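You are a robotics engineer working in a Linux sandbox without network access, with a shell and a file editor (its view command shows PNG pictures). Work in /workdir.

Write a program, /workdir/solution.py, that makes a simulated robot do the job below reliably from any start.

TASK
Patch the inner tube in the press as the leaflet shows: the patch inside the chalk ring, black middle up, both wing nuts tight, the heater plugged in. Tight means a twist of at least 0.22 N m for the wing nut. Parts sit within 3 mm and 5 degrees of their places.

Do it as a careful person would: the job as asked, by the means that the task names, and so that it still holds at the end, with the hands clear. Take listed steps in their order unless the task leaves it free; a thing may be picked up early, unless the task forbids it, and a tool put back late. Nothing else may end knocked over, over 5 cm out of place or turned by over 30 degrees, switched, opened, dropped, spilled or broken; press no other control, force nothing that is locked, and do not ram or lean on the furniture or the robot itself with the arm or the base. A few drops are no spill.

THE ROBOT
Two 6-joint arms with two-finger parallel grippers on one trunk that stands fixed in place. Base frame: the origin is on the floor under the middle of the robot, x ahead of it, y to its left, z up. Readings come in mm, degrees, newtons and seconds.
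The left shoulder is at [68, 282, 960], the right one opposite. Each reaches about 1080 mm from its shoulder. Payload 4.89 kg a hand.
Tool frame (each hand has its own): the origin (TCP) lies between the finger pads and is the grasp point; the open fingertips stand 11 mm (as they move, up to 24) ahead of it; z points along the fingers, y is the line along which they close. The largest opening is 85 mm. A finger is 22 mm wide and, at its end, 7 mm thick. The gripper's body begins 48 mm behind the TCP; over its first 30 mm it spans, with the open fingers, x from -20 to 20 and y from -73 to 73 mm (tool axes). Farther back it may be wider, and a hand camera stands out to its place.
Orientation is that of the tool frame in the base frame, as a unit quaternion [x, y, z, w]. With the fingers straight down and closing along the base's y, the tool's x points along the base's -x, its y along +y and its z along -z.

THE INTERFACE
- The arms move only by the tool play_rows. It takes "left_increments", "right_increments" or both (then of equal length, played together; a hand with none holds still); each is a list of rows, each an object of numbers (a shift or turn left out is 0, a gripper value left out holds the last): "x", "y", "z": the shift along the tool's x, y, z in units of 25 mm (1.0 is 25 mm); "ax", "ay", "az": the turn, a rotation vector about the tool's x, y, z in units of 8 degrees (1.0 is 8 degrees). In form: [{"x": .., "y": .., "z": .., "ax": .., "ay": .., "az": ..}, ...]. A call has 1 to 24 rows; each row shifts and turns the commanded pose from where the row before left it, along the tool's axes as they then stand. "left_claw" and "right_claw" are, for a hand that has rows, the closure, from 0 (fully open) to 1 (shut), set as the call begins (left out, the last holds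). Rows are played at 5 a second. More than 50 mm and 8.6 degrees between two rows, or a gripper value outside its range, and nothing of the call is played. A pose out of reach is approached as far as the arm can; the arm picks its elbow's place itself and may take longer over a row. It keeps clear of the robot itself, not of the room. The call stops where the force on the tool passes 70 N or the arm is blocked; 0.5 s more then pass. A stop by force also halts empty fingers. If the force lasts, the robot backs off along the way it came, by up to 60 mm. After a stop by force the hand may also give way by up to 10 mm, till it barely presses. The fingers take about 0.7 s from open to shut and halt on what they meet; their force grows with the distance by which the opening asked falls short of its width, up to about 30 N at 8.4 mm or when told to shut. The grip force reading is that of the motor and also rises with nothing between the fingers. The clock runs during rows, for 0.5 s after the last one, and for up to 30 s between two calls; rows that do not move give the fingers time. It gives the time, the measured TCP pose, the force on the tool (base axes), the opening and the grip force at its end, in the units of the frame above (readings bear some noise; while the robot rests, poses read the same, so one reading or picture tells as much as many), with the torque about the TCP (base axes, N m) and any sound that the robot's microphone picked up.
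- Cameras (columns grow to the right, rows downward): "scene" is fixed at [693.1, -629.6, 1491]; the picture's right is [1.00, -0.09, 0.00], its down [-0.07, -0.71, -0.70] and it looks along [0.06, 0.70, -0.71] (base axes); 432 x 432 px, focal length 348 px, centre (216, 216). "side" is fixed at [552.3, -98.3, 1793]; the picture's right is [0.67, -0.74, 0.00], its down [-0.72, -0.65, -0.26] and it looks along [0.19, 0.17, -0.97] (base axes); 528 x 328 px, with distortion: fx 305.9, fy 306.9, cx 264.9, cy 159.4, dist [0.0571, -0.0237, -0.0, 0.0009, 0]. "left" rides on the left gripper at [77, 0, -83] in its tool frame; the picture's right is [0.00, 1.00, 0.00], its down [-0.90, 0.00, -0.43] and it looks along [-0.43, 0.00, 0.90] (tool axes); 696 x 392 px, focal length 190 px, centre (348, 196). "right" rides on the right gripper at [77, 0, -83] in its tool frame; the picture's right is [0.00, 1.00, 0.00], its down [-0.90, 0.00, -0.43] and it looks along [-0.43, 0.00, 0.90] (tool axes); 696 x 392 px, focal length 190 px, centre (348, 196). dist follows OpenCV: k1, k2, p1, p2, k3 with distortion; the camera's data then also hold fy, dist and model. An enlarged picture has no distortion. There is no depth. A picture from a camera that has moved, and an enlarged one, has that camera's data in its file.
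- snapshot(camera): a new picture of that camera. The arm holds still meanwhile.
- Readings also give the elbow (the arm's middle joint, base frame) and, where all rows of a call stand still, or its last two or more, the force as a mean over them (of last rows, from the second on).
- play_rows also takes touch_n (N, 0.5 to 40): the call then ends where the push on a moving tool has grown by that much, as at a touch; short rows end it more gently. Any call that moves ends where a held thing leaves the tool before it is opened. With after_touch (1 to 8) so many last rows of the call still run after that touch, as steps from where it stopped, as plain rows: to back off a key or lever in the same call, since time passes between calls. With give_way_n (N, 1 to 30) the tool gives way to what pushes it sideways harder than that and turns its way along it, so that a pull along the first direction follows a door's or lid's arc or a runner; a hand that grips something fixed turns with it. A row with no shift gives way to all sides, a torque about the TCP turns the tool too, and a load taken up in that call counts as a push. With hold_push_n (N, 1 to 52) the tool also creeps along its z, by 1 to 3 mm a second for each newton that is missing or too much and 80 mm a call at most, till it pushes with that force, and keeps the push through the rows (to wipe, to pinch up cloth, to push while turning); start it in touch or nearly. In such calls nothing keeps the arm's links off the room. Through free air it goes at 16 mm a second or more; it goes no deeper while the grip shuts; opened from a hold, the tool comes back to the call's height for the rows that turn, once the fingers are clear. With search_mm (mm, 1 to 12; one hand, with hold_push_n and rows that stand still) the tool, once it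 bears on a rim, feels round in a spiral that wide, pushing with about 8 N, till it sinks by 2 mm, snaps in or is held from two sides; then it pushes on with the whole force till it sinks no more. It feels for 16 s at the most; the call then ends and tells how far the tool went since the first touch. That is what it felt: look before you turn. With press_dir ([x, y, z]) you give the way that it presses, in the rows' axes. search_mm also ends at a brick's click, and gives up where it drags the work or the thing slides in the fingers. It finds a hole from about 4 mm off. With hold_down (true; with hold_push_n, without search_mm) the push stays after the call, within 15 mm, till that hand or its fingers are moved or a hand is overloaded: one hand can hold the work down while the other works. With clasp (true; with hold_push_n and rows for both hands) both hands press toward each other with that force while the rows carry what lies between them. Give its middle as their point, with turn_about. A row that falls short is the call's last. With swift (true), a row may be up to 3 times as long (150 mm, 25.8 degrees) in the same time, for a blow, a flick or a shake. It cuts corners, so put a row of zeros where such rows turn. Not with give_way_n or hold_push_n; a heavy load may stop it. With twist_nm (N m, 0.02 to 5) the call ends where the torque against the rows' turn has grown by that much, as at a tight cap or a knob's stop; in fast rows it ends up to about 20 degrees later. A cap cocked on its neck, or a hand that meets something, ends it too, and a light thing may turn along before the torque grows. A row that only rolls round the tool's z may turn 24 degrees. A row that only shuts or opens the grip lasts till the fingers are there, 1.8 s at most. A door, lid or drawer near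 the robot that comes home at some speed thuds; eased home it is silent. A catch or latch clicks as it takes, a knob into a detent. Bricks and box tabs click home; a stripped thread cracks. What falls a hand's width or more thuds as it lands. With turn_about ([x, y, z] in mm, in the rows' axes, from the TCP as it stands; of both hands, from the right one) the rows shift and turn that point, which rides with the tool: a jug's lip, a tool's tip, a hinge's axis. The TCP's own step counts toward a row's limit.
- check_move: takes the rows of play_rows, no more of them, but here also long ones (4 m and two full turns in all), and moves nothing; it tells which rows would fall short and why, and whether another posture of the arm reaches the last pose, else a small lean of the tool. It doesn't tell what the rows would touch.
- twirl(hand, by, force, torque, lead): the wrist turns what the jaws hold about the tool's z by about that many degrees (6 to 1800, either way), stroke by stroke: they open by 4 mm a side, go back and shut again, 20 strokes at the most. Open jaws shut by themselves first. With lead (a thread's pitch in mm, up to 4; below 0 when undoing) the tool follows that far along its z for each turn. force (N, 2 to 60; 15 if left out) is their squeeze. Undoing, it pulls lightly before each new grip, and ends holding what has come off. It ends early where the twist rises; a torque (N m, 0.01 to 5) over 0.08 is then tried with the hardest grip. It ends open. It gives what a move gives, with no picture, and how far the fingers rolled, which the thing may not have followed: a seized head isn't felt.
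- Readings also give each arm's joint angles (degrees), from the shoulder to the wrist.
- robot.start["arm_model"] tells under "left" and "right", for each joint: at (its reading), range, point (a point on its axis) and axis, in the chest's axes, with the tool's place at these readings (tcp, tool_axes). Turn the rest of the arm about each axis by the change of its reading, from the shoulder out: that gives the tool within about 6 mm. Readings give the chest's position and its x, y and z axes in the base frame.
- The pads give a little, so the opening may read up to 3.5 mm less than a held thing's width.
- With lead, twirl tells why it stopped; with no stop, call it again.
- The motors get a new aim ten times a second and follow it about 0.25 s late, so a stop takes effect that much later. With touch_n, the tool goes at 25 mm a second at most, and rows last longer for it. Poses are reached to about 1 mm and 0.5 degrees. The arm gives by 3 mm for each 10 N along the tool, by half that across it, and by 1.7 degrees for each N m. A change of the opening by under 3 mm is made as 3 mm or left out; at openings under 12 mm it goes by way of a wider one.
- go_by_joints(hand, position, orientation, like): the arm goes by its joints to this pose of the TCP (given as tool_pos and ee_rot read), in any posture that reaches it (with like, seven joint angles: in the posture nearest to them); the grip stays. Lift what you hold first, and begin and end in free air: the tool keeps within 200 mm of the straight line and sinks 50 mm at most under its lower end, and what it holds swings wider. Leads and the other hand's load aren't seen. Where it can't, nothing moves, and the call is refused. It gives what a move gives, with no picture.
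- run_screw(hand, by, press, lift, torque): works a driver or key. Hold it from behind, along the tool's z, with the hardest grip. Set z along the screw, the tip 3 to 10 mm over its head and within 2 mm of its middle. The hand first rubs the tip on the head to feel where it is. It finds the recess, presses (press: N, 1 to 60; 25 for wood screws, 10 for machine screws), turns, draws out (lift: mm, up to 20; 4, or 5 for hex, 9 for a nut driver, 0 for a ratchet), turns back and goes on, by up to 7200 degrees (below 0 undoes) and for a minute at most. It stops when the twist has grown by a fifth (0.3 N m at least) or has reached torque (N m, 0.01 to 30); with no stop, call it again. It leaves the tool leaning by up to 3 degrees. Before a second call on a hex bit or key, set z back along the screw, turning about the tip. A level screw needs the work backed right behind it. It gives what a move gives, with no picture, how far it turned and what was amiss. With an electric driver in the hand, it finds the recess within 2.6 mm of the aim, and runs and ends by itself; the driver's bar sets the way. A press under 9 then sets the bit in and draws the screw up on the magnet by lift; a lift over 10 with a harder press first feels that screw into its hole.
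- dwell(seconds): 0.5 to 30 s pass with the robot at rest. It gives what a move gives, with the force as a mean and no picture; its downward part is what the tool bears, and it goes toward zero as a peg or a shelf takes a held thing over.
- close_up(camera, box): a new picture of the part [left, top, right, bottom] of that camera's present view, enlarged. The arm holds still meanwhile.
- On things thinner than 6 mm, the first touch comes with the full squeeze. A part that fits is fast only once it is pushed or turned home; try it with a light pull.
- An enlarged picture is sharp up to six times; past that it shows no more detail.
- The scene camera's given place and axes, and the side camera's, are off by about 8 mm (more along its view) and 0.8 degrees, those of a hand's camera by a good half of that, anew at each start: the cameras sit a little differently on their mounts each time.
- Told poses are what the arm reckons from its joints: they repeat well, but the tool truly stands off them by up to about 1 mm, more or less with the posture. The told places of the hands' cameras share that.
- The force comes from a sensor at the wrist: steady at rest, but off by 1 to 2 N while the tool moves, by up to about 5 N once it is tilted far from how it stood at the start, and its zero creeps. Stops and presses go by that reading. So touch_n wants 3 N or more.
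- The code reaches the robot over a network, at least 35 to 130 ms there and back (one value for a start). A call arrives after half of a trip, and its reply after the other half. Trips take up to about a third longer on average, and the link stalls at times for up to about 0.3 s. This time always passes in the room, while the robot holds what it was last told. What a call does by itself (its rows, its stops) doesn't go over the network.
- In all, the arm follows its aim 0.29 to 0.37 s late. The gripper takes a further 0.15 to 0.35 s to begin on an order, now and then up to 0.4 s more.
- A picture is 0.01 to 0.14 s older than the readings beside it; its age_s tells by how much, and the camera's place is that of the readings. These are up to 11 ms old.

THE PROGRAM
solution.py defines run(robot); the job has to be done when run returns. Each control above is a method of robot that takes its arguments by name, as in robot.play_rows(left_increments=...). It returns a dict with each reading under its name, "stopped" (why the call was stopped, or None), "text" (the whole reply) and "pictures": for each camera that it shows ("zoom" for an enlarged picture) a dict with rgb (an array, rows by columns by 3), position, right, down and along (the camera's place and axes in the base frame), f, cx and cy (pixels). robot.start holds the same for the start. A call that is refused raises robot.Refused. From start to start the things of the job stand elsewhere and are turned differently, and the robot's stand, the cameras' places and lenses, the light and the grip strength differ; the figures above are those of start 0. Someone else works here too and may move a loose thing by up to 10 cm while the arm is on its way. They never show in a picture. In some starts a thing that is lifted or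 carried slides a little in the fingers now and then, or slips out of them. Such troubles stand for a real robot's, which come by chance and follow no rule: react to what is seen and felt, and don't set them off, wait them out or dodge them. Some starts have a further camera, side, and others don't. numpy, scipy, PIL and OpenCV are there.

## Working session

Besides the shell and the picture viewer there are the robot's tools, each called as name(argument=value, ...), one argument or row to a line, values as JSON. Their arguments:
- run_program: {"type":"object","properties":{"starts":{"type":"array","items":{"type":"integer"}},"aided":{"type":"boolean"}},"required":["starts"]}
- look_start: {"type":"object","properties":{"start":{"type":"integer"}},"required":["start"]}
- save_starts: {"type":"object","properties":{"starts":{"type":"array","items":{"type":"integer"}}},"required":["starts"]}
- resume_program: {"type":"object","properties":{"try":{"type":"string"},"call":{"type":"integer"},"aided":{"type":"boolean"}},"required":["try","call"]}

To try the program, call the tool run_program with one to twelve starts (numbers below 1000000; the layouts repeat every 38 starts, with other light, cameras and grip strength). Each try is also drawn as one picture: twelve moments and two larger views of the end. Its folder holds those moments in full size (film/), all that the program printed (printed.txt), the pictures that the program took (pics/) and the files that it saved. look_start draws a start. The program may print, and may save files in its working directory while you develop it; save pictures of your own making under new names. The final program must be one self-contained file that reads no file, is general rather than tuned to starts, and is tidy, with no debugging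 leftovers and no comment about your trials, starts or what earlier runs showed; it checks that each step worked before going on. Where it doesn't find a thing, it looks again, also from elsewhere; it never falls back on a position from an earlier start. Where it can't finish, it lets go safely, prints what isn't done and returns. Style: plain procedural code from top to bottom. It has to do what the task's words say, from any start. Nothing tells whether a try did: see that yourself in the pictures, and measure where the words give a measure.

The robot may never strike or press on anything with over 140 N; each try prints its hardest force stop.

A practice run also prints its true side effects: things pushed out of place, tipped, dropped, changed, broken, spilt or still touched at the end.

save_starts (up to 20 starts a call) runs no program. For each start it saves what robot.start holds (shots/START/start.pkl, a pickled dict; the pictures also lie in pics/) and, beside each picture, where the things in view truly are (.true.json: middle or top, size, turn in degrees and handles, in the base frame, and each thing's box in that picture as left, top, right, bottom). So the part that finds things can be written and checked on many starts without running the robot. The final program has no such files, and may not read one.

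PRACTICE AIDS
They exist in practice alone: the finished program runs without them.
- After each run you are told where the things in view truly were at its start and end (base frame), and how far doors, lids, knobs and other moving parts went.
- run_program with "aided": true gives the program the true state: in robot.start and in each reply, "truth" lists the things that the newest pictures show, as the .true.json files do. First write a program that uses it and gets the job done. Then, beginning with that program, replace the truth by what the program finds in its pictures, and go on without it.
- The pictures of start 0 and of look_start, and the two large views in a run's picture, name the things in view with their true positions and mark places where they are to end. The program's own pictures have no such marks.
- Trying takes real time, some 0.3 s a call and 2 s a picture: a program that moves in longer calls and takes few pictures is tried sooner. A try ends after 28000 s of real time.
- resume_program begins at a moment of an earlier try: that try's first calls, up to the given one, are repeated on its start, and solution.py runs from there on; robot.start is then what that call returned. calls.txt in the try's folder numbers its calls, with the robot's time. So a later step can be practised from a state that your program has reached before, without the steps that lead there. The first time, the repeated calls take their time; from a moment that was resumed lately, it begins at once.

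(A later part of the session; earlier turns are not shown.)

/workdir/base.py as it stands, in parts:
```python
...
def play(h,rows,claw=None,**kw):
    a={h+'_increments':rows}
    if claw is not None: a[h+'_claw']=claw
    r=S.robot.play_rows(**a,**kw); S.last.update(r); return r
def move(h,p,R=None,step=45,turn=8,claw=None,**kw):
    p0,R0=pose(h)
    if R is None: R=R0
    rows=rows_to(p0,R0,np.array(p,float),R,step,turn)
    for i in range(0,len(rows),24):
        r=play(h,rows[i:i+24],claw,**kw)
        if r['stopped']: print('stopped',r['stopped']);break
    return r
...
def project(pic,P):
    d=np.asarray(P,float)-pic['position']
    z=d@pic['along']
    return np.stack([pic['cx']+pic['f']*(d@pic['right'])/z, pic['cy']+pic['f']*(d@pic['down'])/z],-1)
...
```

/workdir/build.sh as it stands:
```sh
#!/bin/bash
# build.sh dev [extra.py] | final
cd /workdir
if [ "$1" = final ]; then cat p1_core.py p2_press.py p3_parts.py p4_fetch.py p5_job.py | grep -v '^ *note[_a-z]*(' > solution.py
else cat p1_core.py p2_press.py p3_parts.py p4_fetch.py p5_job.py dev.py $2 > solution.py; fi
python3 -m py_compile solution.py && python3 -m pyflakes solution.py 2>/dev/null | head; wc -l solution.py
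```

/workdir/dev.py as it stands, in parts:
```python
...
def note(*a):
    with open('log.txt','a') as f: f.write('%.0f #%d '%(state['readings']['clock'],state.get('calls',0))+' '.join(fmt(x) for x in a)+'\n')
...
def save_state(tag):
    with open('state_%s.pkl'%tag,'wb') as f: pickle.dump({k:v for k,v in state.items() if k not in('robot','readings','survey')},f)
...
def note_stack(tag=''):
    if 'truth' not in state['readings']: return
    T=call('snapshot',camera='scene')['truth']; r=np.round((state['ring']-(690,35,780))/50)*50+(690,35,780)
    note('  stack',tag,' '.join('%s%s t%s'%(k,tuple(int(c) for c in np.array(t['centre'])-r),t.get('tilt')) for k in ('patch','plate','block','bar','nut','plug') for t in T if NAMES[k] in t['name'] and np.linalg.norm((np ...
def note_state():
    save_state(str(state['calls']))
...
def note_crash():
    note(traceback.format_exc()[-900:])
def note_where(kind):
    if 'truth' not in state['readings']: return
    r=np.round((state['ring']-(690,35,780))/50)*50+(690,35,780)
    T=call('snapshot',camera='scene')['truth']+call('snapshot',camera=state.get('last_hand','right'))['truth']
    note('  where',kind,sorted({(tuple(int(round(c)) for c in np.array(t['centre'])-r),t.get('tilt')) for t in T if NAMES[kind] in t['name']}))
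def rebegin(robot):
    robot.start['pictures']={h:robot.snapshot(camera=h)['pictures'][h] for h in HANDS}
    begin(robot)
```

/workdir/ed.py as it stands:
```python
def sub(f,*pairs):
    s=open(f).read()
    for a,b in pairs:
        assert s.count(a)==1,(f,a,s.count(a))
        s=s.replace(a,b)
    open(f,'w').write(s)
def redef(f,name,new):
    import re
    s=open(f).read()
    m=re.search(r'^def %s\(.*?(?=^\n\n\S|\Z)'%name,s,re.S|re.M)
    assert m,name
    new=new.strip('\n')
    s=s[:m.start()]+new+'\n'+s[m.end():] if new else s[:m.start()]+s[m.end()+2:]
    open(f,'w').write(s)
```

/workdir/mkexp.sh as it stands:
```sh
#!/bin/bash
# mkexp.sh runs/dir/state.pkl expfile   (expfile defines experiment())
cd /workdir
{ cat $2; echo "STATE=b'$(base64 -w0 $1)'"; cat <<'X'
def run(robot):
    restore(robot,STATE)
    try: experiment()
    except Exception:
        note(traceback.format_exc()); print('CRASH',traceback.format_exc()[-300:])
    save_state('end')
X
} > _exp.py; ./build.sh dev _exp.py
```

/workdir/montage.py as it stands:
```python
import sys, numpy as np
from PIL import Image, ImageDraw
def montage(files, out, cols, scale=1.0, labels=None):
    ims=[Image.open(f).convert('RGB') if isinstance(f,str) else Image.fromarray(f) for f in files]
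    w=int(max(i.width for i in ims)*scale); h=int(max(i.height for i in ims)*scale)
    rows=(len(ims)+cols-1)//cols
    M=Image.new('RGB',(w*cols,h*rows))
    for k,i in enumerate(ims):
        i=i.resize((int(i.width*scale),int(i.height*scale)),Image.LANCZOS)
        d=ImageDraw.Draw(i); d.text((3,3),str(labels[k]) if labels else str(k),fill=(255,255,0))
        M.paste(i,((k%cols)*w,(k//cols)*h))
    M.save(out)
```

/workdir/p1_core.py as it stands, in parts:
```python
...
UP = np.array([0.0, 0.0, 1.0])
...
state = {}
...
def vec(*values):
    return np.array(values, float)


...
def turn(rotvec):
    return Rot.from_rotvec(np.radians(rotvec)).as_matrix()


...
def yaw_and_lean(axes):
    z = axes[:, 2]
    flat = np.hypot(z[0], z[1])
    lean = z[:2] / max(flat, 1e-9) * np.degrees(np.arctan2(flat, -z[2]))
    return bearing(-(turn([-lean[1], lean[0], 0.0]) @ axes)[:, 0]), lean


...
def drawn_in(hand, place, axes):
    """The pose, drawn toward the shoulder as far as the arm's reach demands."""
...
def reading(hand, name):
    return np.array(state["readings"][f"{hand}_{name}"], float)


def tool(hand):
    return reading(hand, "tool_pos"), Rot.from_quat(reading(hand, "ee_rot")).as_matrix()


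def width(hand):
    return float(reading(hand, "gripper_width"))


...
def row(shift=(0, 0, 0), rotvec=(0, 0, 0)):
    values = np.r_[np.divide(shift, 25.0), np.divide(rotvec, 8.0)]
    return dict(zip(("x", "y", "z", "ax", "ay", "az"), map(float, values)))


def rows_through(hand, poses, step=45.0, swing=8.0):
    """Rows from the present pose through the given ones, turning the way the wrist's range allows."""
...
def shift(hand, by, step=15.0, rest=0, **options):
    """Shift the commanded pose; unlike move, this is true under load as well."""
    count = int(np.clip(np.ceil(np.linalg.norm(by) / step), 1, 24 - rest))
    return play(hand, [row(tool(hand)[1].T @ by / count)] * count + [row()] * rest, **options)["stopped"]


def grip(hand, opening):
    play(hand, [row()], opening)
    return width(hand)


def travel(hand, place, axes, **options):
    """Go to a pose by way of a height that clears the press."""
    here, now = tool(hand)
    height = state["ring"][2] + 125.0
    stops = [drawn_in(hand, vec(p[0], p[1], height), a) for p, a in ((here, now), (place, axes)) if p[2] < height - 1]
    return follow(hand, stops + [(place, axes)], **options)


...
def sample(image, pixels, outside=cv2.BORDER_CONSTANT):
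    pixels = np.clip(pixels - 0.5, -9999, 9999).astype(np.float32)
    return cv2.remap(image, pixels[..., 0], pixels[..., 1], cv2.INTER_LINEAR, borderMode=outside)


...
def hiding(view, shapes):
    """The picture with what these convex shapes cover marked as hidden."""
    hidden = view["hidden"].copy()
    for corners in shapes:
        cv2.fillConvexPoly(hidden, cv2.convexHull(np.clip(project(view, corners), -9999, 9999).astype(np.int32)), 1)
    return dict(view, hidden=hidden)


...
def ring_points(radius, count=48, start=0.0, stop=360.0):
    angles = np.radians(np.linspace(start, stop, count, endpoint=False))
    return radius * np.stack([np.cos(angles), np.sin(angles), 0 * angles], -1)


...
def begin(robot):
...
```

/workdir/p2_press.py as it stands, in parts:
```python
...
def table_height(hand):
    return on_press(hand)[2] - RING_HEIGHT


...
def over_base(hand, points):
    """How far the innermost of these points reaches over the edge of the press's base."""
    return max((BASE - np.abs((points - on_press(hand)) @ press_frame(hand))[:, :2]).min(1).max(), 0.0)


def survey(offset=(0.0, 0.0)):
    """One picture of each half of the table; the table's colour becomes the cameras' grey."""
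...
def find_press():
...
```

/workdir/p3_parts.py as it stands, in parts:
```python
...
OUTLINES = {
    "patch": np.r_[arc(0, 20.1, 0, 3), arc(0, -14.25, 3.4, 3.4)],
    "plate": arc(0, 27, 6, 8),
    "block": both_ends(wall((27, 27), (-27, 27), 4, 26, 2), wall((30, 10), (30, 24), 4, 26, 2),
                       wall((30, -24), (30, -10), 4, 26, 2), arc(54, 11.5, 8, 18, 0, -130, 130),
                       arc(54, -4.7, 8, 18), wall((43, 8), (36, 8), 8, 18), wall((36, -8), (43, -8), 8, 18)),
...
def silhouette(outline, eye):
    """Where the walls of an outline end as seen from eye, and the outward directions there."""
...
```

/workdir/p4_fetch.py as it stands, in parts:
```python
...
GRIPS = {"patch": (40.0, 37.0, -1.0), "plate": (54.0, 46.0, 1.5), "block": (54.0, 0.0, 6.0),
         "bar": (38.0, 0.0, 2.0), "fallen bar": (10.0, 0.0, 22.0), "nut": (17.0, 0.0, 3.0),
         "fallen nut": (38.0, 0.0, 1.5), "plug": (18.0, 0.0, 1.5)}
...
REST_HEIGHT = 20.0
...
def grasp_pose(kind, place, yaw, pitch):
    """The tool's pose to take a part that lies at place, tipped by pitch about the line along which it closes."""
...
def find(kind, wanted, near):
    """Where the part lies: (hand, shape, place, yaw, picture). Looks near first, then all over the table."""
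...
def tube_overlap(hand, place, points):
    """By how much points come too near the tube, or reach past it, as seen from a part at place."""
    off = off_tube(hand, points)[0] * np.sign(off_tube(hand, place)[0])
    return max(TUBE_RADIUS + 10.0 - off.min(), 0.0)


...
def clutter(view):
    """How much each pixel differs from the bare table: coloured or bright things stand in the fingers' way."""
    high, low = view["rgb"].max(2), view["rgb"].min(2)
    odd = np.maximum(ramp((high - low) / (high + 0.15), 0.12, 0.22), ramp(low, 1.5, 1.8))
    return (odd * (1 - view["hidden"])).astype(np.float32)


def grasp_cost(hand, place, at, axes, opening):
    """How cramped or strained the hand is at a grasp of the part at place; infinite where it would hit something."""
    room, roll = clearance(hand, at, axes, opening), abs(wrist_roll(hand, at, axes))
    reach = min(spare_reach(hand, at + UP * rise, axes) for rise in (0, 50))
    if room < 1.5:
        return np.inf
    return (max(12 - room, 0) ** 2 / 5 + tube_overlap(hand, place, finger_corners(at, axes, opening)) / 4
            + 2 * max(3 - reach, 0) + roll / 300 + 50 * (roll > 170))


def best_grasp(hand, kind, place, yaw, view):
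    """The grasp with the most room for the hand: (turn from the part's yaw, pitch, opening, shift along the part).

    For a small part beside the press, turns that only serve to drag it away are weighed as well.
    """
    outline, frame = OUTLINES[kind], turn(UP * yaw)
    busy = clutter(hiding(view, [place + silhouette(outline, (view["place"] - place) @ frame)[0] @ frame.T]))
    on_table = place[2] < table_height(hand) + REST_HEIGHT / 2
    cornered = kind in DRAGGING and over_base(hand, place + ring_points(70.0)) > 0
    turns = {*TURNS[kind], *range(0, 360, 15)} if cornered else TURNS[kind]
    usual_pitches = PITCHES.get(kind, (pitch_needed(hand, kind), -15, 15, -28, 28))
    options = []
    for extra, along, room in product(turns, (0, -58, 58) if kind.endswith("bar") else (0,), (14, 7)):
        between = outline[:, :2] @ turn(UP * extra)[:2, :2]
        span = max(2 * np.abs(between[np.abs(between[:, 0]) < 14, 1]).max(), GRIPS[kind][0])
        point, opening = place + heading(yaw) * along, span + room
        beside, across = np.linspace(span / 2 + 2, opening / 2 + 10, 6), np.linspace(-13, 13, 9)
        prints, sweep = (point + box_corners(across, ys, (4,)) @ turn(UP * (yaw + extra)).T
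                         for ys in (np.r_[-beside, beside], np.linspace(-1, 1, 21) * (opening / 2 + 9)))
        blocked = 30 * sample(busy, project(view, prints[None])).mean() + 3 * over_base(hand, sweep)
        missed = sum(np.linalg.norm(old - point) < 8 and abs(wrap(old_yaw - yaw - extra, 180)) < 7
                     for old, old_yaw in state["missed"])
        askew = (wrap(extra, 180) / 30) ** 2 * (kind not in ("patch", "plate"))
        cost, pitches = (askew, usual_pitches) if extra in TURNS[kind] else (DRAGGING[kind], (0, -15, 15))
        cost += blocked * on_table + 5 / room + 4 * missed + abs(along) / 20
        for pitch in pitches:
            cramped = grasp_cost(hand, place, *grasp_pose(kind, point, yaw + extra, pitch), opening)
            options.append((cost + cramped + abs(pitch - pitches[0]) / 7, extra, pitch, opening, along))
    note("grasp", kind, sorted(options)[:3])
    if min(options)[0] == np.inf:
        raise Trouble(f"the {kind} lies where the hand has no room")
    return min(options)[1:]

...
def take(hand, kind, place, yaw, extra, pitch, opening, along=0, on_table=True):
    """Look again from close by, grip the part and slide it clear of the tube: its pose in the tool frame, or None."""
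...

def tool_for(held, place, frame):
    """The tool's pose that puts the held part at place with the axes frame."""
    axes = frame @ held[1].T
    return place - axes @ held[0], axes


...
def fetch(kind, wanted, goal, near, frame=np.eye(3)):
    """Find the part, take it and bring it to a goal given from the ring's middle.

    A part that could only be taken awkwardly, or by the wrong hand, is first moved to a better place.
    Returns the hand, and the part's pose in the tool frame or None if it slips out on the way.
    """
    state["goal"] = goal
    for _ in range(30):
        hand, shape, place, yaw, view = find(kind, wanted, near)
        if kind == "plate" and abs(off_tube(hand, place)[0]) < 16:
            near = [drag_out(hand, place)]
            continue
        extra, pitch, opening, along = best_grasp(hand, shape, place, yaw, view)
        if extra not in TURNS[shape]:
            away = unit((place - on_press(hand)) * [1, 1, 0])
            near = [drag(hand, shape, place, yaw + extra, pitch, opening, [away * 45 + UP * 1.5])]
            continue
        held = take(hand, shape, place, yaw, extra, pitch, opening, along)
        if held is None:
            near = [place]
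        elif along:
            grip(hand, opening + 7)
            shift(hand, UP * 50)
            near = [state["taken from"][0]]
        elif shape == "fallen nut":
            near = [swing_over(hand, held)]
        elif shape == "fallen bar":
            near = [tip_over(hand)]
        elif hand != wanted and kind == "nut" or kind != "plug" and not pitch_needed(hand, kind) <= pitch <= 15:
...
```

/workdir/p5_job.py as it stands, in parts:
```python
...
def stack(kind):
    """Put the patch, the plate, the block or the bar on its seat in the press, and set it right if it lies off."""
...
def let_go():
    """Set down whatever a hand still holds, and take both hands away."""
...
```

```bash
cd /workdir; cat > e11.py <<'E'
def run(robot):
    rebegin(robot)
    try:
        find_press(); state['done']=['patch']; save_state('197')
        state['goal']=UP*19
        near=[vec(749,56,740)]
        for _ in range(3):
            hand, shape, place, yaw, view = find('plate','right',near)
            note_where('plate')
            g=best_grasp(hand,shape,place,yaw,view)
            held=take(hand,shape,place,yaw,*g)
            if held is not None: break
    except Exception: note(traceback.format_exc())
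E
./build.sh dev e11.py
```

```text
1550 solution.py
```

resume_program(
  try="078_start197",
  call=116,
  aided=true,
)

```text
start 197: the program ran to its end; ended at 338 s after 76 calls; force stops 0; side effects: none; picture: runs/081_start197/film.png
truly, at the start (base frame, mm): rubber patch middle [704.0, 69.0, 761.0], turned -75.0 degrees; round mould plate middle [747.0, 160.0, 744.0], turned -103.0 degrees; heater block middle [720.0, 287.0, 762.0], turned 92.0 degrees; clamp bar middle [641.0, -329.0, 745.0], turned 165.0 degrees; wing nut middle [738.0, -227.0, 750.0], turned 5.0 degrees; wing nut middle [636.0, 21.0, 750.0], turned 66.0 degrees; heater plug middle [918.0, -199.0, 749.0], turned 94.0 degrees; patch rest middle [704.0, 69.0, 750.0], turned -75.0 degrees; blue lead middle [679.0, 461.0, 743.0]; blue plug middle [776.0, 438.0, 746.0], turned -90.0 degrees; blue plug middle [776.0, 484.0, 746.0], turned -90.0 degrees; orange lead middle [679.0, 559.0, 743.0]; orange plug middle [776.0, 536.0, 746.0], turned -90.0 degrees
truly, at the end (base frame, mm): rubber patch middle [791.0, -65.0, 781.0], turned -97.0 degrees; round mould plate middle [745.0, 58.0, 748.0], turned -87.0 degrees; heater block middle [720.0, 287.0, 762.0], turned 92.0 degrees; clamp bar middle [641.0, -329.0, 745.0], turned 165.0 degrees; wing nut middle [738.0, -227.0, 750.0], turned 5.0 degrees; wing nut middle [636.0, 21.0, 750.0], turned 66.0 degrees; heater plug middle [918.0, -199.0, 749.0], turned 94.0 degrees; patch rest middle [706.0, 73.0, 750.0], turned -79.0 degrees; punctured inner tube middle [1003.0, -65.0, 760.0]; blue plug middle [776.0, 438.0, 746.0], turned -90.0 degrees; blue lead middle [679.0, 461.0, 743.0]; heater lead middle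 [996.0, -201.0, 744.0]; orange lead middle [679.0, 559.0, 743.0]; blue plug middle [776.0, 484.0, 746.0], turned -90.0 degrees
```

```bash
cd /workdir && cp final_v8.py solution.py; cp runs/081_start197/state_197.pkl .; cat runs/081_start197/log.txt | cut -c1-220
```

```text
215 #4 press 0.33 [749.8 -40.0 755.1] ([790.5 -60.8 780.1] 23.81)
235 #15 calibrate right (5 5 5 5 5) [-3.8 0.43 1.57 0.13 0.05 -0.06 790.3 -64.9 780.4 0.29] [0.09 0.21 0.47]
258 #26 calibrate left (5 5 3 5 5) [2.14 -0.52 0.74 -0.01 0.18 -0.11 789.7 -65.2 779.5 0.03] [0.06 0.15 0.31]
269 #32 likely plate [746.2 55.8 739.5]
269 #32 likely plate [743.2 -128.7 739.5]
269 #32 likely plate [743.2 -4.2 739.5]
269 #32 likely plate [626.2 -368.7 740.4]
269 #32 likely plate [957.7 -244.2 739.5]
276 #35 inspect right ((0.66 plate [745.2 56.5 740.4] 2.92) (0.22 plate [705.5 68.1 740.4] 3.91))
276 #37   where plate (((-46 122 -32) 170))
276 #37 grasp plate ((13.23 300 0 61.00 0) (13.28 120 0 61.00 0) (15.13 300 0 68.00 0))
280 #39 hover plate 0.46 [744.9 55.5 740.4] [-0.28 -0.94 0.00] -1.99
290 #43 reached [-6.9 4.8 3.8] [-26.2 0.00 0.00] [-4.9 -0.10 8.4]
290 #43 gripped plate 62.50 [0.10] [-6.9 4.8 3.8] [-4.9 -0.10 8.4]
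293 #45 likely plate [743.2 -128.7 739.5]
293 #45 likely plate [743.2 -4.2 739.5]
293 #45 likely plate [626.2 -368.7 740.4]
293 #45 likely plate [957.7 -244.2 739.5]
296 #47 inspect right ((0.68 plate [744.8 56.6 740.4] -1.87) (0.23 plate [705.4 68.1 740.4] 6.06))
296 #49   where plate (((-45 122 -32) 170))
296 #49 grasp plate ((16.68 300 0 61.00 0) (16.70 120 0 61.00 0) (16.76 300 0 68.00 0))
300 #51 hover plate 0.45 [744.9 55.6 740.4] [0.13 -0.93 0.00] -0.61
313 #58 reached [-8.7 4.5 4.1] [-27.3 0.00 0.00] [-5.6 -0.30 8.5]
313 #58 gripped plate 62.50 [0.00] [-8.7 4.5 4.1] [-5.6 -0.30 8.5]
315 #60 likely plate [743.2 -128.7 739.5]
315 #60 likely plate [743.2 -4.2 739.5]
315 #60 likely plate [626.2 -368.7 740.4]
315 #60 likely plate [957.7 -244.2 739.5]
319 #62 inspect right ((0.68 plate [745.6 56.9 740.4] -0.41) (0.23 plate [743.9 -3.4 740.4] -0.40))
319 #64   where plate (((-45 122 -32) 170))
319 #64 grasp plate ((17.42 285 0 61.00 0) (17.78 285 0 68.00 0) (19.41 105 -15 61.00 0))
323 #66 hover plate 0.56 [745.8 55.2 740.4] [0.13 -1.62 0.00] -2.03
335 #72 reached [-6.1 4.5 5.3] [-29.3 0.00 0.00] [-3.8 0.70 10.8]
335 #72 gripped plate 64.10 [1.10] [-6.1 4.5 5.3] [-3.8 0.70 10.8]
```

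```bash
cd /workdir && python3 - <<'E'
from ed import *
sub('p4_fetch.py',
('''def grasp_cost(hand, place, at, axes, opening):''','''def clutter_beside(kind, place, yaw, view):
    frame = turn(UP * yaw)
    return clutter(hiding(view, [place + silhouette(OUTLINES[kind], (view["place"] - place) @ frame)[0] @ frame.T]))


def lies_on_table(hand, place):
    return place[2] < table_height(hand) + REST_HEIGHT / 2


def grasp_cost(hand, place, at, axes, opening):'''),
('''    outline, frame = OUTLINES[kind], turn(UP * yaw)
    busy = clutter(hiding(view, [place + silhouette(outline, (view["place"] - place) @ frame)[0] @ frame.T]))
    on_table = place[2] < table_height(hand) + REST_HEIGHT / 2
''','''    outline, busy = OUTLINES[kind], clutter_beside(kind, place, yaw, view)
'''),
('cost += blocked * on_table + 5','cost += blocked * lies_on_table(hand, place) + 5'),
('''def tool_for(held, place, frame):''','''def slide_free(hand, kind, place, view):
    """Press the shut fingers on a disc that they can't get round, and slide it away; returns where it is left."""
    def in_the_way(leg):
        path = np.concatenate([place + leg * along + ring_points(GRIPS[kind][0] * out, 24)
                               for along, out in product((0.33, 0.67, 1.0), (0.15, 0.35, 0.5))])
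        return (60 * sample(busy, project(view, path[None])).mean()
                + 3 * over_base(hand, path) + tube_overlap(hand, place, path) ** 2 / 30)

    busy = clutter_beside(kind, place, 0.0, view)
    leg = min(ring_points(55.0, 36), key=in_the_way)
    at, axes = min((grasp_pose(kind, place, yaw, pitch) for pitch, yaw in product((0, 15), range(0, 360, 30))),
                   key=lambda p: sum(grasp_cost(hand, place, p[0] + by, p[1], 0.0) for by in (0, leg)) + 9 * p[1][2, 2])
    travel(hand, *drawn_in(hand, at + UP * 60, axes), opening=0.0, rest=2)
    move(hand, at, axes, step=4.0, touch_n=4.0)
    note("sliding", kind, leg, tool(hand)[0] - at, yaw_and_lean(axes), reading(hand, "wrist_force"))
    shift(hand, leg, step=3.0, hold_push_n=6.0)
    note("slid", tool(hand)[0] - at, reading(hand, "wrist_force"), state["readings"]["stopped"])
    shift(hand, UP * 60)
    return place + leg


def tool_for(held, place, frame):'''),
('''    state["goal"] = goal
    for _ in range(30):''','''    state["goal"], misses = goal, 0
    for _ in range(30):'''),
('''        extra, pitch, opening, along = best_grasp(hand, shape, place, yaw, view)
''','''        if kind in ("patch", "plate") and misses >= 2 and lies_on_table(hand, place):
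            near, misses = [slide_free(hand, kind, place, view)], 0
            continue
        extra, pitch, opening, along = best_grasp(hand, shape, place, yaw, view)
'''),
('''        if held is None:
            near = [place]
''','''        if held is None:
            near, misses = [place], misses + 1
'''))
E
cat > e11.py <<'E'
_find=find
def find(kind,*a):
    r=_find(kind,*a); note_where(kind); return r
def experiment():
    survey(); stack('plate'); note_stack(); let_go()
E
./mkexp.sh state_197.pkl e11.py
```

```text
1580 solution.py
```

resume_program(
  try="078_start197",
  call=116,
  aided=true,
)

```text
start 197: the program ran to its end; ended at 319 s after 68 calls; force stops 0; side effects: none; picture: runs/082_start197/film.png
truly, at the start (base frame, mm): rubber patch middle [704.0, 69.0, 761.0], turned -75.0 degrees; round mould plate middle [747.0, 160.0, 744.0], turned -103.0 degrees; heater block middle [720.0, 287.0, 762.0], turned 92.0 degrees; clamp bar middle [641.0, -329.0, 745.0], turned 165.0 degrees; wing nut middle [738.0, -227.0, 750.0], turned 5.0 degrees; wing nut middle [636.0, 21.0, 750.0], turned 66.0 degrees; heater plug middle [918.0, -199.0, 749.0], turned 94.0 degrees; patch rest middle [704.0, 69.0, 750.0], turned -75.0 degrees; blue lead middle [679.0, 461.0, 743.0]; blue plug middle [776.0, 438.0, 746.0], turned -90.0 degrees; blue plug middle [776.0, 484.0, 746.0], turned -90.0 degrees; orange lead middle [679.0, 559.0, 743.0]; orange plug middle [776.0, 536.0, 746.0], turned -90.0 degrees
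truly, at the end (base frame, mm): rubber patch middle [791.0, -65.0, 781.0], turned -97.0 degrees; round mould plate middle [789.0, -65.0, 787.0], turned -89.0 degrees; heater block middle [720.0, 287.0, 762.0], turned 92.0 degrees; clamp bar middle [641.0, -329.0, 745.0], turned 165.0 degrees; wing nut middle [738.0, -227.0, 750.0], turned 5.0 degrees; wing nut middle [636.0, 21.0, 750.0], turned 66.0 degrees; heater plug middle [918.0, -199.0, 749.0], turned 94.0 degrees; blue lead middle [679.0, 461.0, 743.0]; orange lead middle [679.0, 559.0, 743.0]; blue plug middle [776.0, 438.0, 746.0], turned -90.0 degrees; blue plug middle [776.0, 484.0, 746.0], turned -90.0 degrees
```

```bash
cd /workdir && cp final_v8.py solution.py; grep -v likely runs/082_start197/log.txt | cut -c1-200 | head -70
```

```text
224 #40 inspect right ((0.64 plate [745.4 56.9 740.4] 6.48) (0.23 plate [706.3 68.2 740.4] -1.56))
224 #42   where plate (((-46 122 -32) 170))
224 #42 grasp plate ((14.87 105 0 61.00 0) (14.90 285 0 61.00 0) (15.36 105 0 68.00 0))
229 #44 hover plate 0.67 [742.1 58.6 740.4] [-3.3 1.68 -0.00] 6.97
243 #51 reached [-0.29 1.78 3.9] [-25.3 0.00 0.00] [-4.2 2.20 14.5]
243 #51 gripped plate 64.80 [2.70] [-0.29 1.78 3.9] [-4.2 2.20 14.5]
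250 #55 inspect right ((0.58 plate [746.3 57.1 740.4] 6.34) (0.23 plate [705.4 72.2 740.4] -6.06))
250 #57   where plate (((-45 122 -32) 170))
250 #57 grasp plate ((14.05 300 0 61.00 0) (14.13 120 0 61.00 0) (16.04 300 15 61.00 0))
254 #59 hover plate 0.47 [746.4 55.6 740.4] [0.15 -1.49 0.00] -0.12
266 #66 reached [-11.1 3.7 3.5] [-26.7 0.00 0.00] [-6.0 -0.70 7.6]
266 #66 gripped plate 61.60 [0.00] [-11.1 3.7 3.5] [-6.0 -0.70 7.6]
272 #70 inspect right ((0.59 plate [745.9 57.1 740.4] 7.24) (0.16 plate [722.6 72.8 740.4] -0.82))
272 #72   where plate (((-45 122 -32) 170))
280 #74 stopped touch [746.1 57.1 777.0] [0.30 -0.50 0.10]
280 #74 sliding plate [0.00 55.0 0.00] [0.20 -0.01 15.0] (90.00 [0.00 0.00]) [0.30 -0.50 0.10]
284 #75 slid [0.40 54.4 13.8] [0.60 -2.50 5.0] None
290 #78 inspect right ((0.76 plate [745.8 111.9 740.4] -11.78) (0.19 plate [706.3 70.9 740.4] -8.27))
290 #80   where plate (((-45 177 -33) 173))
290 #80 grasp plate ((0.44 15 0 68.00 0) (0.80 15 0 61.00 0) (0.87 195 0 68.00 0))
293 #82 hover plate 0.69 [745.7 111.9 740.4] [-0.10 -0.05 -0.00] 10.61
297 #84 reached [-0.02 0.62 0.26] [-0.00 0.00 0.00] [-0.20 -0.30 0.20]
300 #85 gripped plate 54.00 [20.6] [-0.02 0.72 0.36] [0.50 -1.00 0.40]
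308 #92   truth plate [-0.33 -0.12 2.62] yaw -89.00 tilt 173
312 #94 stopped touch [789.9 -64.9 803.0] [1.20 -0.40 1.30]
312 #94 lowered plate [-0.44 -0.02 -2.40] -1.86 [1.20 -0.40 1.30]
315 #97 placed plate (0.98 0.98) [-1.46 0.29 -0.00]
315 #98   stack  patch(1,0,1) t0 plate(-1,0,7) t180
315 #99   stack  patch(1,0,1) t0 plate(-1,0,7) t180
```

```bash
cd /workdir; python3 - <<'E'
from montage import montage
import glob
Z=sorted(glob.glob('runs/082_start197/pics/*_zoom.png'))
C=[l.split() for l in open('runs/078_start205/calls.txt')]
P=[c for c in C if c[3]=='close_up']; Y=sorted(glob.glob('runs/078_start205/pics/*_zoom.png'))
k=[i for i in range(1,len(P)) if int(P[i][0])==int(P[i-1][0])+1 and float(P[i][1])<200][-1]
montage(['runs/078_start197/pics/070_zoom.png',Z[-2],Y[k+3],Z[-1]],'m_plate_faces.png',2,1.0,['first face up','turned over','205 placed, first face up','197 placed, turned over'])
E
cat x_drop3.py; cat x_drop.py
```

```text
import random
random.seed(os.urandom(8))
LEFT=dict(patch=3,plug=3)
_fetch=fetch
def fetch(kind,*a,**k):
    state['kind']=kind
    return _fetch(kind,*a,**k)
_carry=carry
def carry(hand,place,axes):
    kind=state['kind']
    if LEFT.get(kind,0)<=0: return _carry(hand,place,axes)
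    LEFT[kind]-=1
    global travel
    _travel=travel
    def fake(hand,place,axes,**o):
        here,now=tool(hand); height=state["ring"][2]+125.0
        stops=[drawn_in(hand,vec(p[0],p[1],height),a) for p,a in ((here,now),(place,axes)) if p[2]<height-1]
        rows=rows_through(hand,stops+[(place,axes)],25.0)
        k=random.randint(1,max(2,len(rows)-(5 if kind=='patch' else 2)))
        for f in range(0,k-1,24): play(hand,rows[f:min(f+24,k-1)])
        w=width(hand); play(hand,rows[k-1:k+2]+[row()]*4,w+10)
        note('DROP',kind,tool(hand)[0]-state['ring']); grip(hand,GRIPS[kind][1]); note_where(kind)
        return 'left the tool'
    travel=fake
    try: return _carry(hand,place,axes)
    finally: travel=_travel

def run(robot):
    begin(robot)
    try:
        find_press()
        for step in ("patch","plate","block","bar"):
            note('STEP',step); stack(step); state["done"].append(step)
        note('STEP plug')
        for _ in range(5):
            hand, held = fetch("plug", "right", UP * (SOCKET_TOP + 12) - PIN_DOWN @ PIN_TIP, [], PIN_DOWN)
            if held is not None: note('GOT'); put_back(hand,held); break
            survey()
    except Exception: note_crash()
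    let_go()
    save_state('end')

import random
random.seed(os.urandom(8))
DROP=dict(patch=0.8,plate=0.7,block=0.5,bar=0.5,nut=0.6,plug=0.8)
dropped=set()
_fetch=fetch
def fetch(kind,*a,**k):
    state['kind']=kind
    return _fetch(kind,*a,**k)
_carry=carry
def carry(hand,place,axes):
    kind=state['kind']; key=(kind,len(state['nuts']))
    if key in dropped: return _carry(hand,place,axes)
    dropped.add(key)
    if random.random()>DROP[kind]: return _carry(hand,place,axes)
    global travel
    _travel=travel
    def fake(hand,place,axes,**o):
        here,now=tool(hand); height=state["ring"][2]+125.0
        stops=[drawn_in(hand,vec(p[0],p[1],height),a) for p,a in ((here,now),(place,axes)) if p[2]<height-1]
        rows=rows_through(hand,stops+[(place,axes)],25.0)
        k=random.randint(3,len(rows))
        for f in range(0,k,24): play(hand,rows[f:min(f+24,k)])
        w=width(hand); play(hand,[row()]*5,w+14)
        note('DROP',kind,tool(hand)[0]-state['ring']); grip(hand,GRIPS[kind][1]); note_where(kind)
        return 'left the tool'
    travel=fake
    try: return _carry(hand,place,axes)
    finally: travel=_travel

_find=find
def find(kind,wanted,near):
    state['finds']=state.get('finds',0)
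    r=_find(kind,wanted,near); note('FOUND',kind,r[1],r[2]-state['ring']); return r
```

View /workdir/m_plate_faces.png

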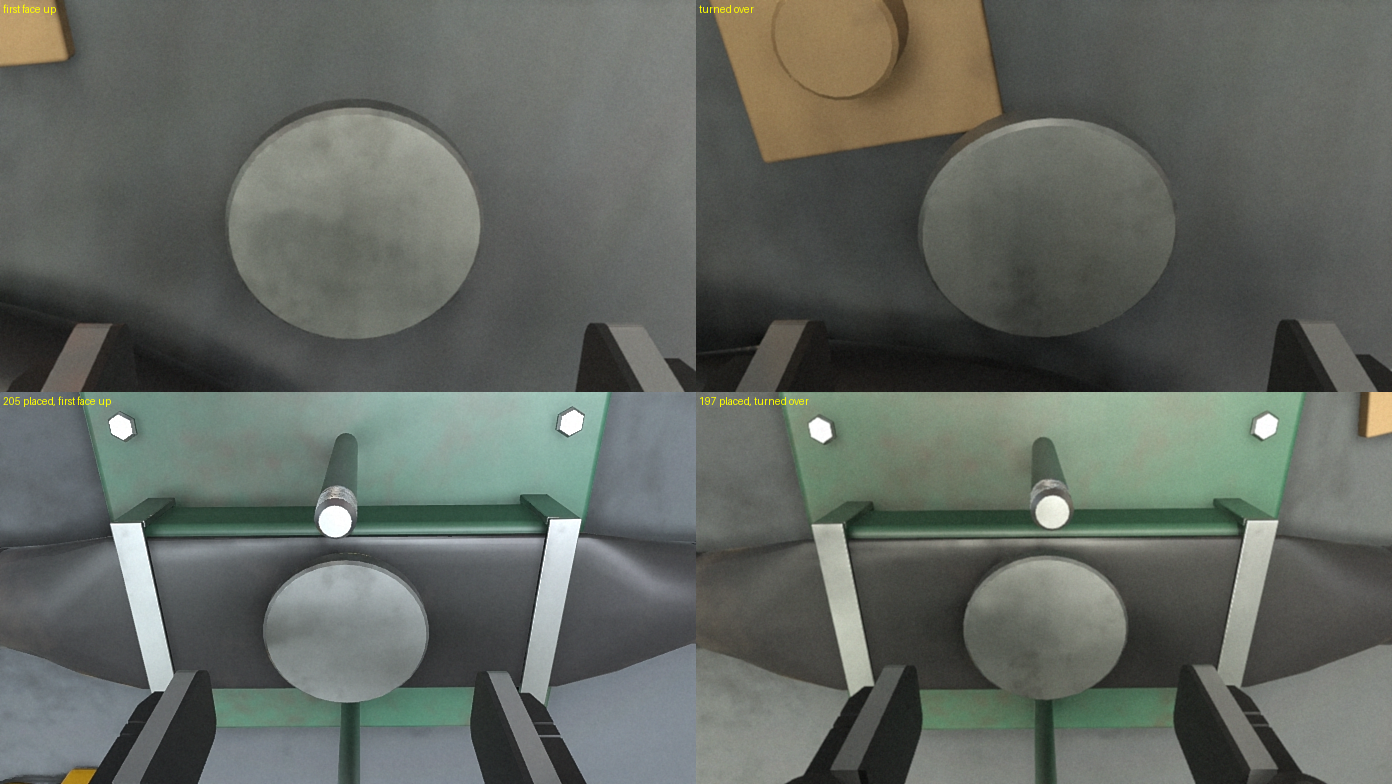

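```bash
cd /workdir && cat > x_drop4.py <<'E'

import random
random.seed(os.urandom(8))
LEFT=dict(patch=3,plate=3)
_fetch=fetch
def fetch(kind,*a,**k):
    state['kind']=kind
    return _fetch(kind,*a,**k)
_find=find
def find(kind,*a):
    r=_find(kind,*a); note('FOUND',kind,r[2]-state['ring']); note_where(kind); return r
_carry=carry
def carry(hand,place,axes):
    kind=state['kind']
    if LEFT.get(kind,0)<=0: return _carry(hand,place,axes)
    LEFT[kind]-=1
    global follow
    _follow=follow
    def fake(hand,poses,**o):
        rows=rows_through(hand,poses,25.0)
        k=random.randint(max(3,len(rows)-9),max(3,len(rows)-3))
        for f in range(0,k-1,24): play(hand,rows[f:min(f+24,k-1)])
        w=width(hand); play(hand,rows[k-1:k]+[row()]*5,w+10)
        note('DROP',kind,tool(hand)[0]-state['ring']); grip(hand,GRIPS[kind][1]); note_where(kind); note_state()
        return 'left the tool'
    follow=fake
    try: return _carry(hand,place,axes)
    finally: follow=_follow

def run(robot):
    begin(robot)
    try:
        find_press()
        for step in ("patch","plate"):
            note('STEP',step); stack(step); state["done"].append(step)
        note('ALLDONE')
    except Exception: note_crash()
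    let_go()
    save_state('end')
E
./build.sh dev x_drop4.py
```

```text
1607 solution.py
```

run_program(
  starts=[160,162,163,165,167,169,173,179,182,188],
  aided=true,
)

```text
start 160: the program ran to its end; ended at 231 s after 132 calls; force stops 0; side effects: none; picture: runs/083_start160/film.png
truly, at the start (base frame, mm): rubber patch middle [744.0, 82.0, 761.0], turned -102.0 degrees; round mould plate middle [724.0, -36.0, 744.0], turned 0.0 degrees; heater block middle [704.0, 225.0, 762.0], turned 29.0 degrees; clamp bar middle [777.0, -325.0, 745.0], turned 96.0 degrees; wing nut middle [915.0, -243.0, 750.0], turned -136.0 degrees; wing nut middle [772.0, -386.0, 750.0], turned -45.0 degrees; heater plug middle [989.0, -215.0, 749.0], turned 82.0 degrees; patch rest middle [744.0, 82.0, 750.0], turned -102.0 degrees
truly, at the end (base frame, mm): rubber patch middle [753.0, 72.0, 759.0], turned -102.0 degrees; round mould plate middle [724.0, -36.0, 744.0], turned 0.0 degrees; heater block middle [704.0, 225.0, 762.0], turned 29.0 degrees; clamp bar middle [777.0, -325.0, 745.0], turned 96.0 degrees; wing nut middle [915.0, -243.0, 750.0], turned -136.0 degrees; wing nut middle [772.0, -386.0, 750.0], turned -45.0 degrees; heater plug middle [989.0, -215.0, 749.0], turned 82.0 degrees; blue lead middle [729.0, 461.0, 743.0]; orange lead middle [729.0, 559.0, 743.0]

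start 162: the program ran to its end; ended at 363 s after 249 calls; force stops 0; side effects: none; picture: runs/083_start162/film.png
truly, at the start (base frame, mm): rubber patch middle [675.0, 52.0, 761.0], turned -99.0 degrees; round mould plate middle [696.0, 260.0, 744.0], turned 14.0 degrees; heater block middle [696.0, 367.0, 762.0], turned 68.0 degrees; clamp bar middle [779.0, -171.0, 745.0], turned 51.0 degrees; wing nut middle [745.0, 171.0, 750.0], turned -79.0 degrees; wing nut middle [761.0, -66.0, 750.0], turned -168.0 degrees; heater plug middle [967.0, -79.0, 749.0], turned 88.0 degrees; patch rest middle [675.0, 52.0, 750.0], turned -99.0 degrees
truly, at the end (base frame, mm): rubber patch middle [839.0, 35.0, 781.0], turned -129.0 degrees; round mould plate middle [840.0, 35.0, 787.0], turned -3.0 degrees; heater block middle [696.0, 367.0, 762.0], turned 68.0 degrees; clamp bar middle [779.0, -171.0, 745.0], turned 51.0 degrees; wing nut middle [748.0, 166.0, 750.0], turned -36.0 degrees; wing nut middle [761.0, -66.0, 750.0], turned -168.0 degrees; heater plug middle [967.0, -79.0, 749.0], turned 88.0 degrees; blue lead middle [729.0, 561.0, 743.0]

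start 163: the program ran to its end; ended at 238 s after 132 calls; force stops 0; side effects: none; picture: runs/083_start163/film.png
truly, at the start (base frame, mm): rubber patch middle [636.0, -28.0, 761.0], turned -125.0 degrees; round mould plate middle [667.0, -165.0, 744.0], turned -105.0 degrees; heater block middle [690.0, 125.0, 762.0], turned 47.0 degrees; clamp bar middle [687.0, -411.0, 745.0], turned -106.0 degrees; wing nut middle [606.0, -295.0, 750.0], turned 124.0 degrees; wing nut middle [731.0, -313.0, 750.0], turned 75.0 degrees; heater plug middle [953.0, -287.0, 749.0], turned 84.0 degrees; patch rest middle [636.0, -28.0, 750.0], turned -125.0 degrees; blue lead middle [679.0, 361.0, 743.0]; blue plug middle [776.0, 338.0, 746.0], turned -90.0 degrees; blue plug middle [776.0, 384.0, 746.0], turned -90.0 degrees
truly, at the end (base frame, mm): rubber patch middle [728.0, -67.0, 750.0], turned -69.0 degrees; round mould plate middle [667.0, -165.0, 744.0], turned -105.0 degrees; heater block middle [690.0, 125.0, 762.0], turned 47.0 degrees; clamp bar middle [687.0, -411.0, 745.0], turned -106.0 degrees; wing nut middle [606.0, -295.0, 750.0], turned 124.0 degrees; wing nut middle [731.0, -313.0, 750.0], turned 75.0 degrees; heater plug middle [953.0, -287.0, 749.0], turned 84.0 degrees; orange lead middle [679.0, 459.0, 743.0]; blue lead middle [679.0, 361.0, 743.0]; orange plug middle [776.0, 436.0, 746.0], turned -90.0 degrees; orange plug middle [776.0, 482.0, 746.0], turned -90.0 degrees

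start 165: the program ran to its end; ended at 308 s after 186 calls; force stops 0; side effects: none; picture: runs/083_start165/film.png
truly, at the start (base frame, mm): rubber patch middle [709.0, 96.0, 761.0], turned -86.0 degrees; round mould plate middle [706.0, -82.0, 744.0], turned 157.0 degrees; heater block middle [759.0, 266.0, 762.0], turned -137.0 degrees; clamp bar middle [763.0, -336.0, 745.0], turned -61.0 degrees; wing nut middle [698.0, -219.0, 750.0], turned 22.0 degrees; wing nut middle [764.0, -221.0, 750.0], turned 144.0 degrees; heater plug middle [974.0, -171.0, 749.0], turned 83.0 degrees; patch rest middle [709.0, 96.0, 750.0], turned -86.0 degrees; blue lead middle [729.0, 461.0, 743.0]; blue plug middle [826.0, 438.0, 746.0], turned -90.0 degrees
truly, at the end (base frame, mm): rubber patch middle [812.0, 8.0, 783.0], turned -32.0 degrees; round mould plate middle [706.0, -82.0, 744.0], turned 157.0 degrees; heater block middle [759.0, 266.0, 762.0], turned -137.0 degrees; clamp bar middle [763.0, -336.0, 745.0], turned -61.0 degrees; wing nut middle [698.0, -219.0, 750.0], turned 22.0 degrees; wing nut middle [764.0, -221.0, 750.0], turned 144.0 degrees; heater plug middle [974.0, -171.0, 749.0], turned 83.0 degrees; blue lead middle [729.0, 461.0, 743.0]; orange lead middle [729.0, 559.0, 743.0]

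start 167: the program ran to its end; ended at 358 s after 286 calls; force stops 0; side effects: none; picture: runs/083_start167/film.png
truly, at the start (base frame, mm): rubber patch middle [677.0, 23.0, 761.0], turned -68.0 degrees; round mould plate middle [686.0, 110.0, 744.0], turned -91.0 degrees; heater block middle [696.0, 246.0, 762.0], turned -3.0 degrees; clamp bar middle [715.0, -394.0, 745.0], turned -70.0 degrees; wing nut middle [624.0, -145.0, 750.0], turned 112.0 degrees; wing nut middle [641.0, -81.0, 750.0], turned 138.0 degrees; heater plug middle [909.0, -248.0, 749.0], turned 88.0 degrees; patch rest middle [677.0, 23.0, 750.0], turned -68.0 degrees; blue lead middle [679.0, 411.0, 743.0]
truly, at the end (base frame, mm): rubber patch middle [789.0, -114.0, 781.0], turned -90.0 degrees; round mould plate middle [791.0, -115.0, 787.0], turned -136.0 degrees; heater block middle [696.0, 246.0, 762.0], turned -3.0 degrees; clamp bar middle [715.0, -394.0, 745.0], turned -70.0 degrees; wing nut middle [624.0, -145.0, 750.0], turned 112.0 degrees; wing nut middle [641.0, -81.0, 750.0], turned 138.0 degrees; heater plug middle [909.0, -248.0, 749.0], turned 88.0 degrees; blue lead middle [679.0, 411.0, 743.0]; orange lead middle [679.0, 509.0, 743.0]; blue plug middle [776.0, 434.0, 746.0], turned -90.0 degrees; orange plug middle [776.0, 486.0, 746.0], turned -90.0 degrees

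start 169: the program ran to its end; ended at 313 s after 184 calls; force stops 0; side effects: none; picture: runs/083_start169/film.png
truly, at the start (base frame, mm): rubber patch middle [666.0, 31.0, 761.0], turned -100.0 degrees; round mould plate middle [695.0, 260.0, 744.0], turned 18.0 degrees; heater block middle [816.0, 305.0, 762.0], turned -81.0 degrees; clamp bar middle [977.0, -344.0, 745.0], turned 72.0 degrees; wing nut middle [811.0, -357.0, 750.0], turned -45.0 degrees; wing nut middle [675.0, -197.0, 750.0], turned -76.0 degrees; heater plug middle [961.0, -153.0, 749.0], turned 83.0 degrees; patch rest middle [666.0, 31.0, 750.0], turned -100.0 degrees
truly, at the end (base frame, mm): rubber patch middle [800.0, 89.0, 754.0], turned -46.0 degrees; round mould plate middle [695.0, 260.0, 744.0], turned 18.0 degrees; heater block middle [816.0, 305.0, 762.0], turned -81.0 degrees; clamp bar middle [977.0, -344.0, 745.0], turned 72.0 degrees; wing nut middle [811.0, -357.0, 750.0], turned -45.0 degrees; wing nut middle [675.0, -197.0, 750.0], turned -76.0 degrees; heater plug middle [961.0, -153.0, 749.0], turned 83.0 degrees; blue lead middle [729.0, 511.0, 743.0]; orange lead middle [729.0, 609.0, 743.0]

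start 173: the program ran to its end; ended at 561 s after 376 calls; force stops 0; side effects: none; picture: runs/083_start173/film.png
truly, at the start (base frame, mm): rubber patch middle [685.0, 132.0, 761.0], turned -73.0 degrees; round mould plate middle [735.0, 271.0, 744.0], turned -43.0 degrees; heater block middle [656.0, 404.0, 762.0], turned 24.0 degrees; clamp bar middle [793.0, -265.0, 745.0], turned 85.0 degrees; wing nut middle [707.0, -3.0, 750.0], turned -170.0 degrees; wing nut middle [691.0, -149.0, 750.0], turned -92.0 degrees; heater plug middle [999.0, -80.0, 749.0], turned 86.0 degrees; patch rest middle [685.0, 132.0, 750.0], turned -73.0 degrees
truly, at the end (base frame, mm): rubber patch middle [654.0, 186.0, 753.0], turned -79.0 degrees; round mould plate middle [735.0, 271.0, 744.0], turned -43.0 degrees; heater block middle [656.0, 404.0, 762.0], turned 24.0 degrees; clamp bar middle [793.0, -265.0, 745.0], turned 85.0 degrees; wing nut middle [707.0, -3.0, 750.0], turned -170.0 degrees; wing nut middle [691.0, -149.0, 750.0], turned -92.0 degrees; heater plug middle [999.0, -80.0, 749.0], turned 86.0 degrees; blue lead middle [729.0, 561.0, 743.0]

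start 179: the program ran to its end; ended at 252 s after 136 calls; force stops 0; side effects: none; picture: runs/083_start179/film.png
truly, at the start (base frame, mm): rubber patch middle [655.0, 101.0, 761.0], turned -65.0 degrees; round mould plate middle [613.0, -55.0, 744.0], turned -23.0 degrees; heater block middle [624.0, 322.0, 762.0], turned 37.0 degrees; clamp bar middle [685.0, -374.0, 745.0], turned -89.0 degrees; wing nut middle [612.0, -201.0, 750.0], turned -34.0 degrees; wing nut middle [669.0, -274.0, 750.0], turned 71.0 degrees; heater plug middle [885.0, -194.0, 749.0], turned 91.0 degrees; patch rest middle [655.0, 101.0, 750.0], turned -65.0 degrees; heater lead middle [954.0, -200.0, 744.0]
truly, at the end (base frame, mm): rubber patch middle [717.0, 6.0, 783.0], turned -102.0 degrees; round mould plate middle [613.0, -55.0, 744.0], turned -23.0 degrees; heater block middle [624.0, 322.0, 762.0], turned 37.0 degrees; clamp bar middle [685.0, -374.0, 745.0], turned -89.0 degrees; wing nut middle [612.0, -201.0, 750.0], turned -34.0 degrees; wing nut middle [669.0, -274.0, 750.0], turned 71.0 degrees; heater plug middle [885.0, -194.0, 749.0], turned 91.0 degrees; blue lead middle [629.0, 461.0, 743.0]; orange lead middle [629.0, 559.0, 743.0]; blue plug middle [726.0, 438.0, 746.0], turned -90.0 degrees; blue plug middle [726.0, 484.0, 746.0], turned -90.0 degrees; orange plug middle [726.0, 536.0, 746.0], turned -90.0 degrees; orange plug middle [726.0, 582.0, 746.0], turned -90.0 degrees

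start 182: the program ran to its end; ended at 217 s after 145 calls; force stops 0; side effects: none; picture: runs/083_start182/film.png
truly, at the start (base frame, mm): rubber patch middle [741.0, 56.0, 761.0], turned -62.0 degrees; round mould plate middle [701.0, 93.0, 744.0], turned 140.0 degrees; heater block middle [733.0, 194.0, 762.0], turned 92.0 degrees; clamp bar middle [802.0, -321.0, 745.0], turned 114.0 degrees; wing nut middle [713.0, -161.0, 750.0], turned 164.0 degrees; wing nut middle [669.0, 111.0, 750.0], turned -95.0 degrees; heater plug middle [997.0, -200.0, 749.0], turned 83.0 degrees; patch rest middle [741.0, 56.0, 750.0], turned -62.0 degrees
truly, at the end (base frame, mm): rubber patch middle [812.0, 5.0, 783.0], turned -33.0 degrees; round mould plate middle [696.0, 114.0, 744.0], turned 158.0 degrees; heater block middle [733.0, 194.0, 762.0], turned 92.0 degrees; clamp bar middle [802.0, -321.0, 745.0], turned 114.0 degrees; wing nut middle [713.0, -161.0, 750.0], turned 164.0 degrees; wing nut middle [661.0, 116.0, 750.0], turned -90.0 degrees; heater plug middle [997.0, -200.0, 749.0], turned 83.0 degrees; blue lead middle [729.0, 461.0, 743.0]; orange lead middle [729.0, 559.0, 743.0]

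start 188: the program ran to its end; ended at 472 s after 314 calls; force stops 0; side effects: none; picture: runs/083_start188/film.png
truly, at the start (base frame, mm): rubber patch middle [706.0, 171.0, 761.0], turned -88.0 degrees; round mould plate middle [794.0, 164.0, 744.0], turned -20.0 degrees; heater block middle [682.0, 385.0, 762.0], turned 173.0 degrees; clamp bar middle [842.0, -358.0, 745.0], turned -90.0 degrees; wing nut middle [761.0, -159.0, 750.0], turned -71.0 degrees; wing nut middle [686.0, -3.0, 750.0], turned -175.0 degrees; heater plug middle [946.0, -140.0, 749.0], turned 95.0 degrees; patch rest middle [706.0, 171.0, 750.0], turned -88.0 degrees
truly, at the end (base frame, mm): rubber patch middle [840.0, -15.0, 781.0], turned -119.0 degrees; round mould plate middle [841.0, -16.0, 787.0], turned -133.0 degrees; heater block middle [682.0, 385.0, 762.0], turned 173.0 degrees; clamp bar middle [842.0, -358.0, 745.0], turned -90.0 degrees; wing nut middle [761.0, -159.0, 750.0], turned -71.0 degrees; wing nut middle [686.0, -3.0, 750.0], turned -175.0 degrees; heater plug middle [946.0, -140.0, 749.0], turned 95.0 degrees; blue lead middle [729.0, 511.0, 743.0]; orange lead middle [729.0, 609.0, 743.0]
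```

```bash
cd /workdir && cp final_v8.py solution.py; for d in runs/083_*; do echo "$d drops $(grep -c DROP $d/log.txt) finds $(grep -c FOUND $d/log.txt) slides $(grep -c sliding $d/log.txt) done $(grep -c ALLDONE $d/log.txt) $(grep 'Trouble:' $d/log.txt)"; done
```

```text
runs/083_start160 drops 1 finds 2 slides 0 done 0 <run_path>.Trouble: the patch was not found
runs/083_start162 drops 6 finds 12 slides 1 done 1 
runs/083_start163 drops 1 finds 2 slides 0 done 0 <run_path>.Trouble: the patch was not found
runs/083_start165 drops 3 finds 10 slides 0 done 0 <run_path>.Trouble: the patch lies where the hand has no room
runs/083_start167 drops 4 finds 9 slides 1 done 1 
runs/083_start169 drops 3 finds 4 slides 0 done 0 <run_path>.Trouble: the patch was not found
runs/083_start173 drops 1 finds 31 slides 7 done 0 <run_path>.Trouble: the patch could not be picked up
runs/083_start179 drops 1 finds 2 slides 0 done 0 <run_path>.Trouble: the patch was not found
runs/083_start182 drops 2 finds 7 slides 1 done 0 <run_path>.Trouble: the patch lies where the hand has no room
runs/083_start188 drops 6 finds 12 slides 0 done 1 
```

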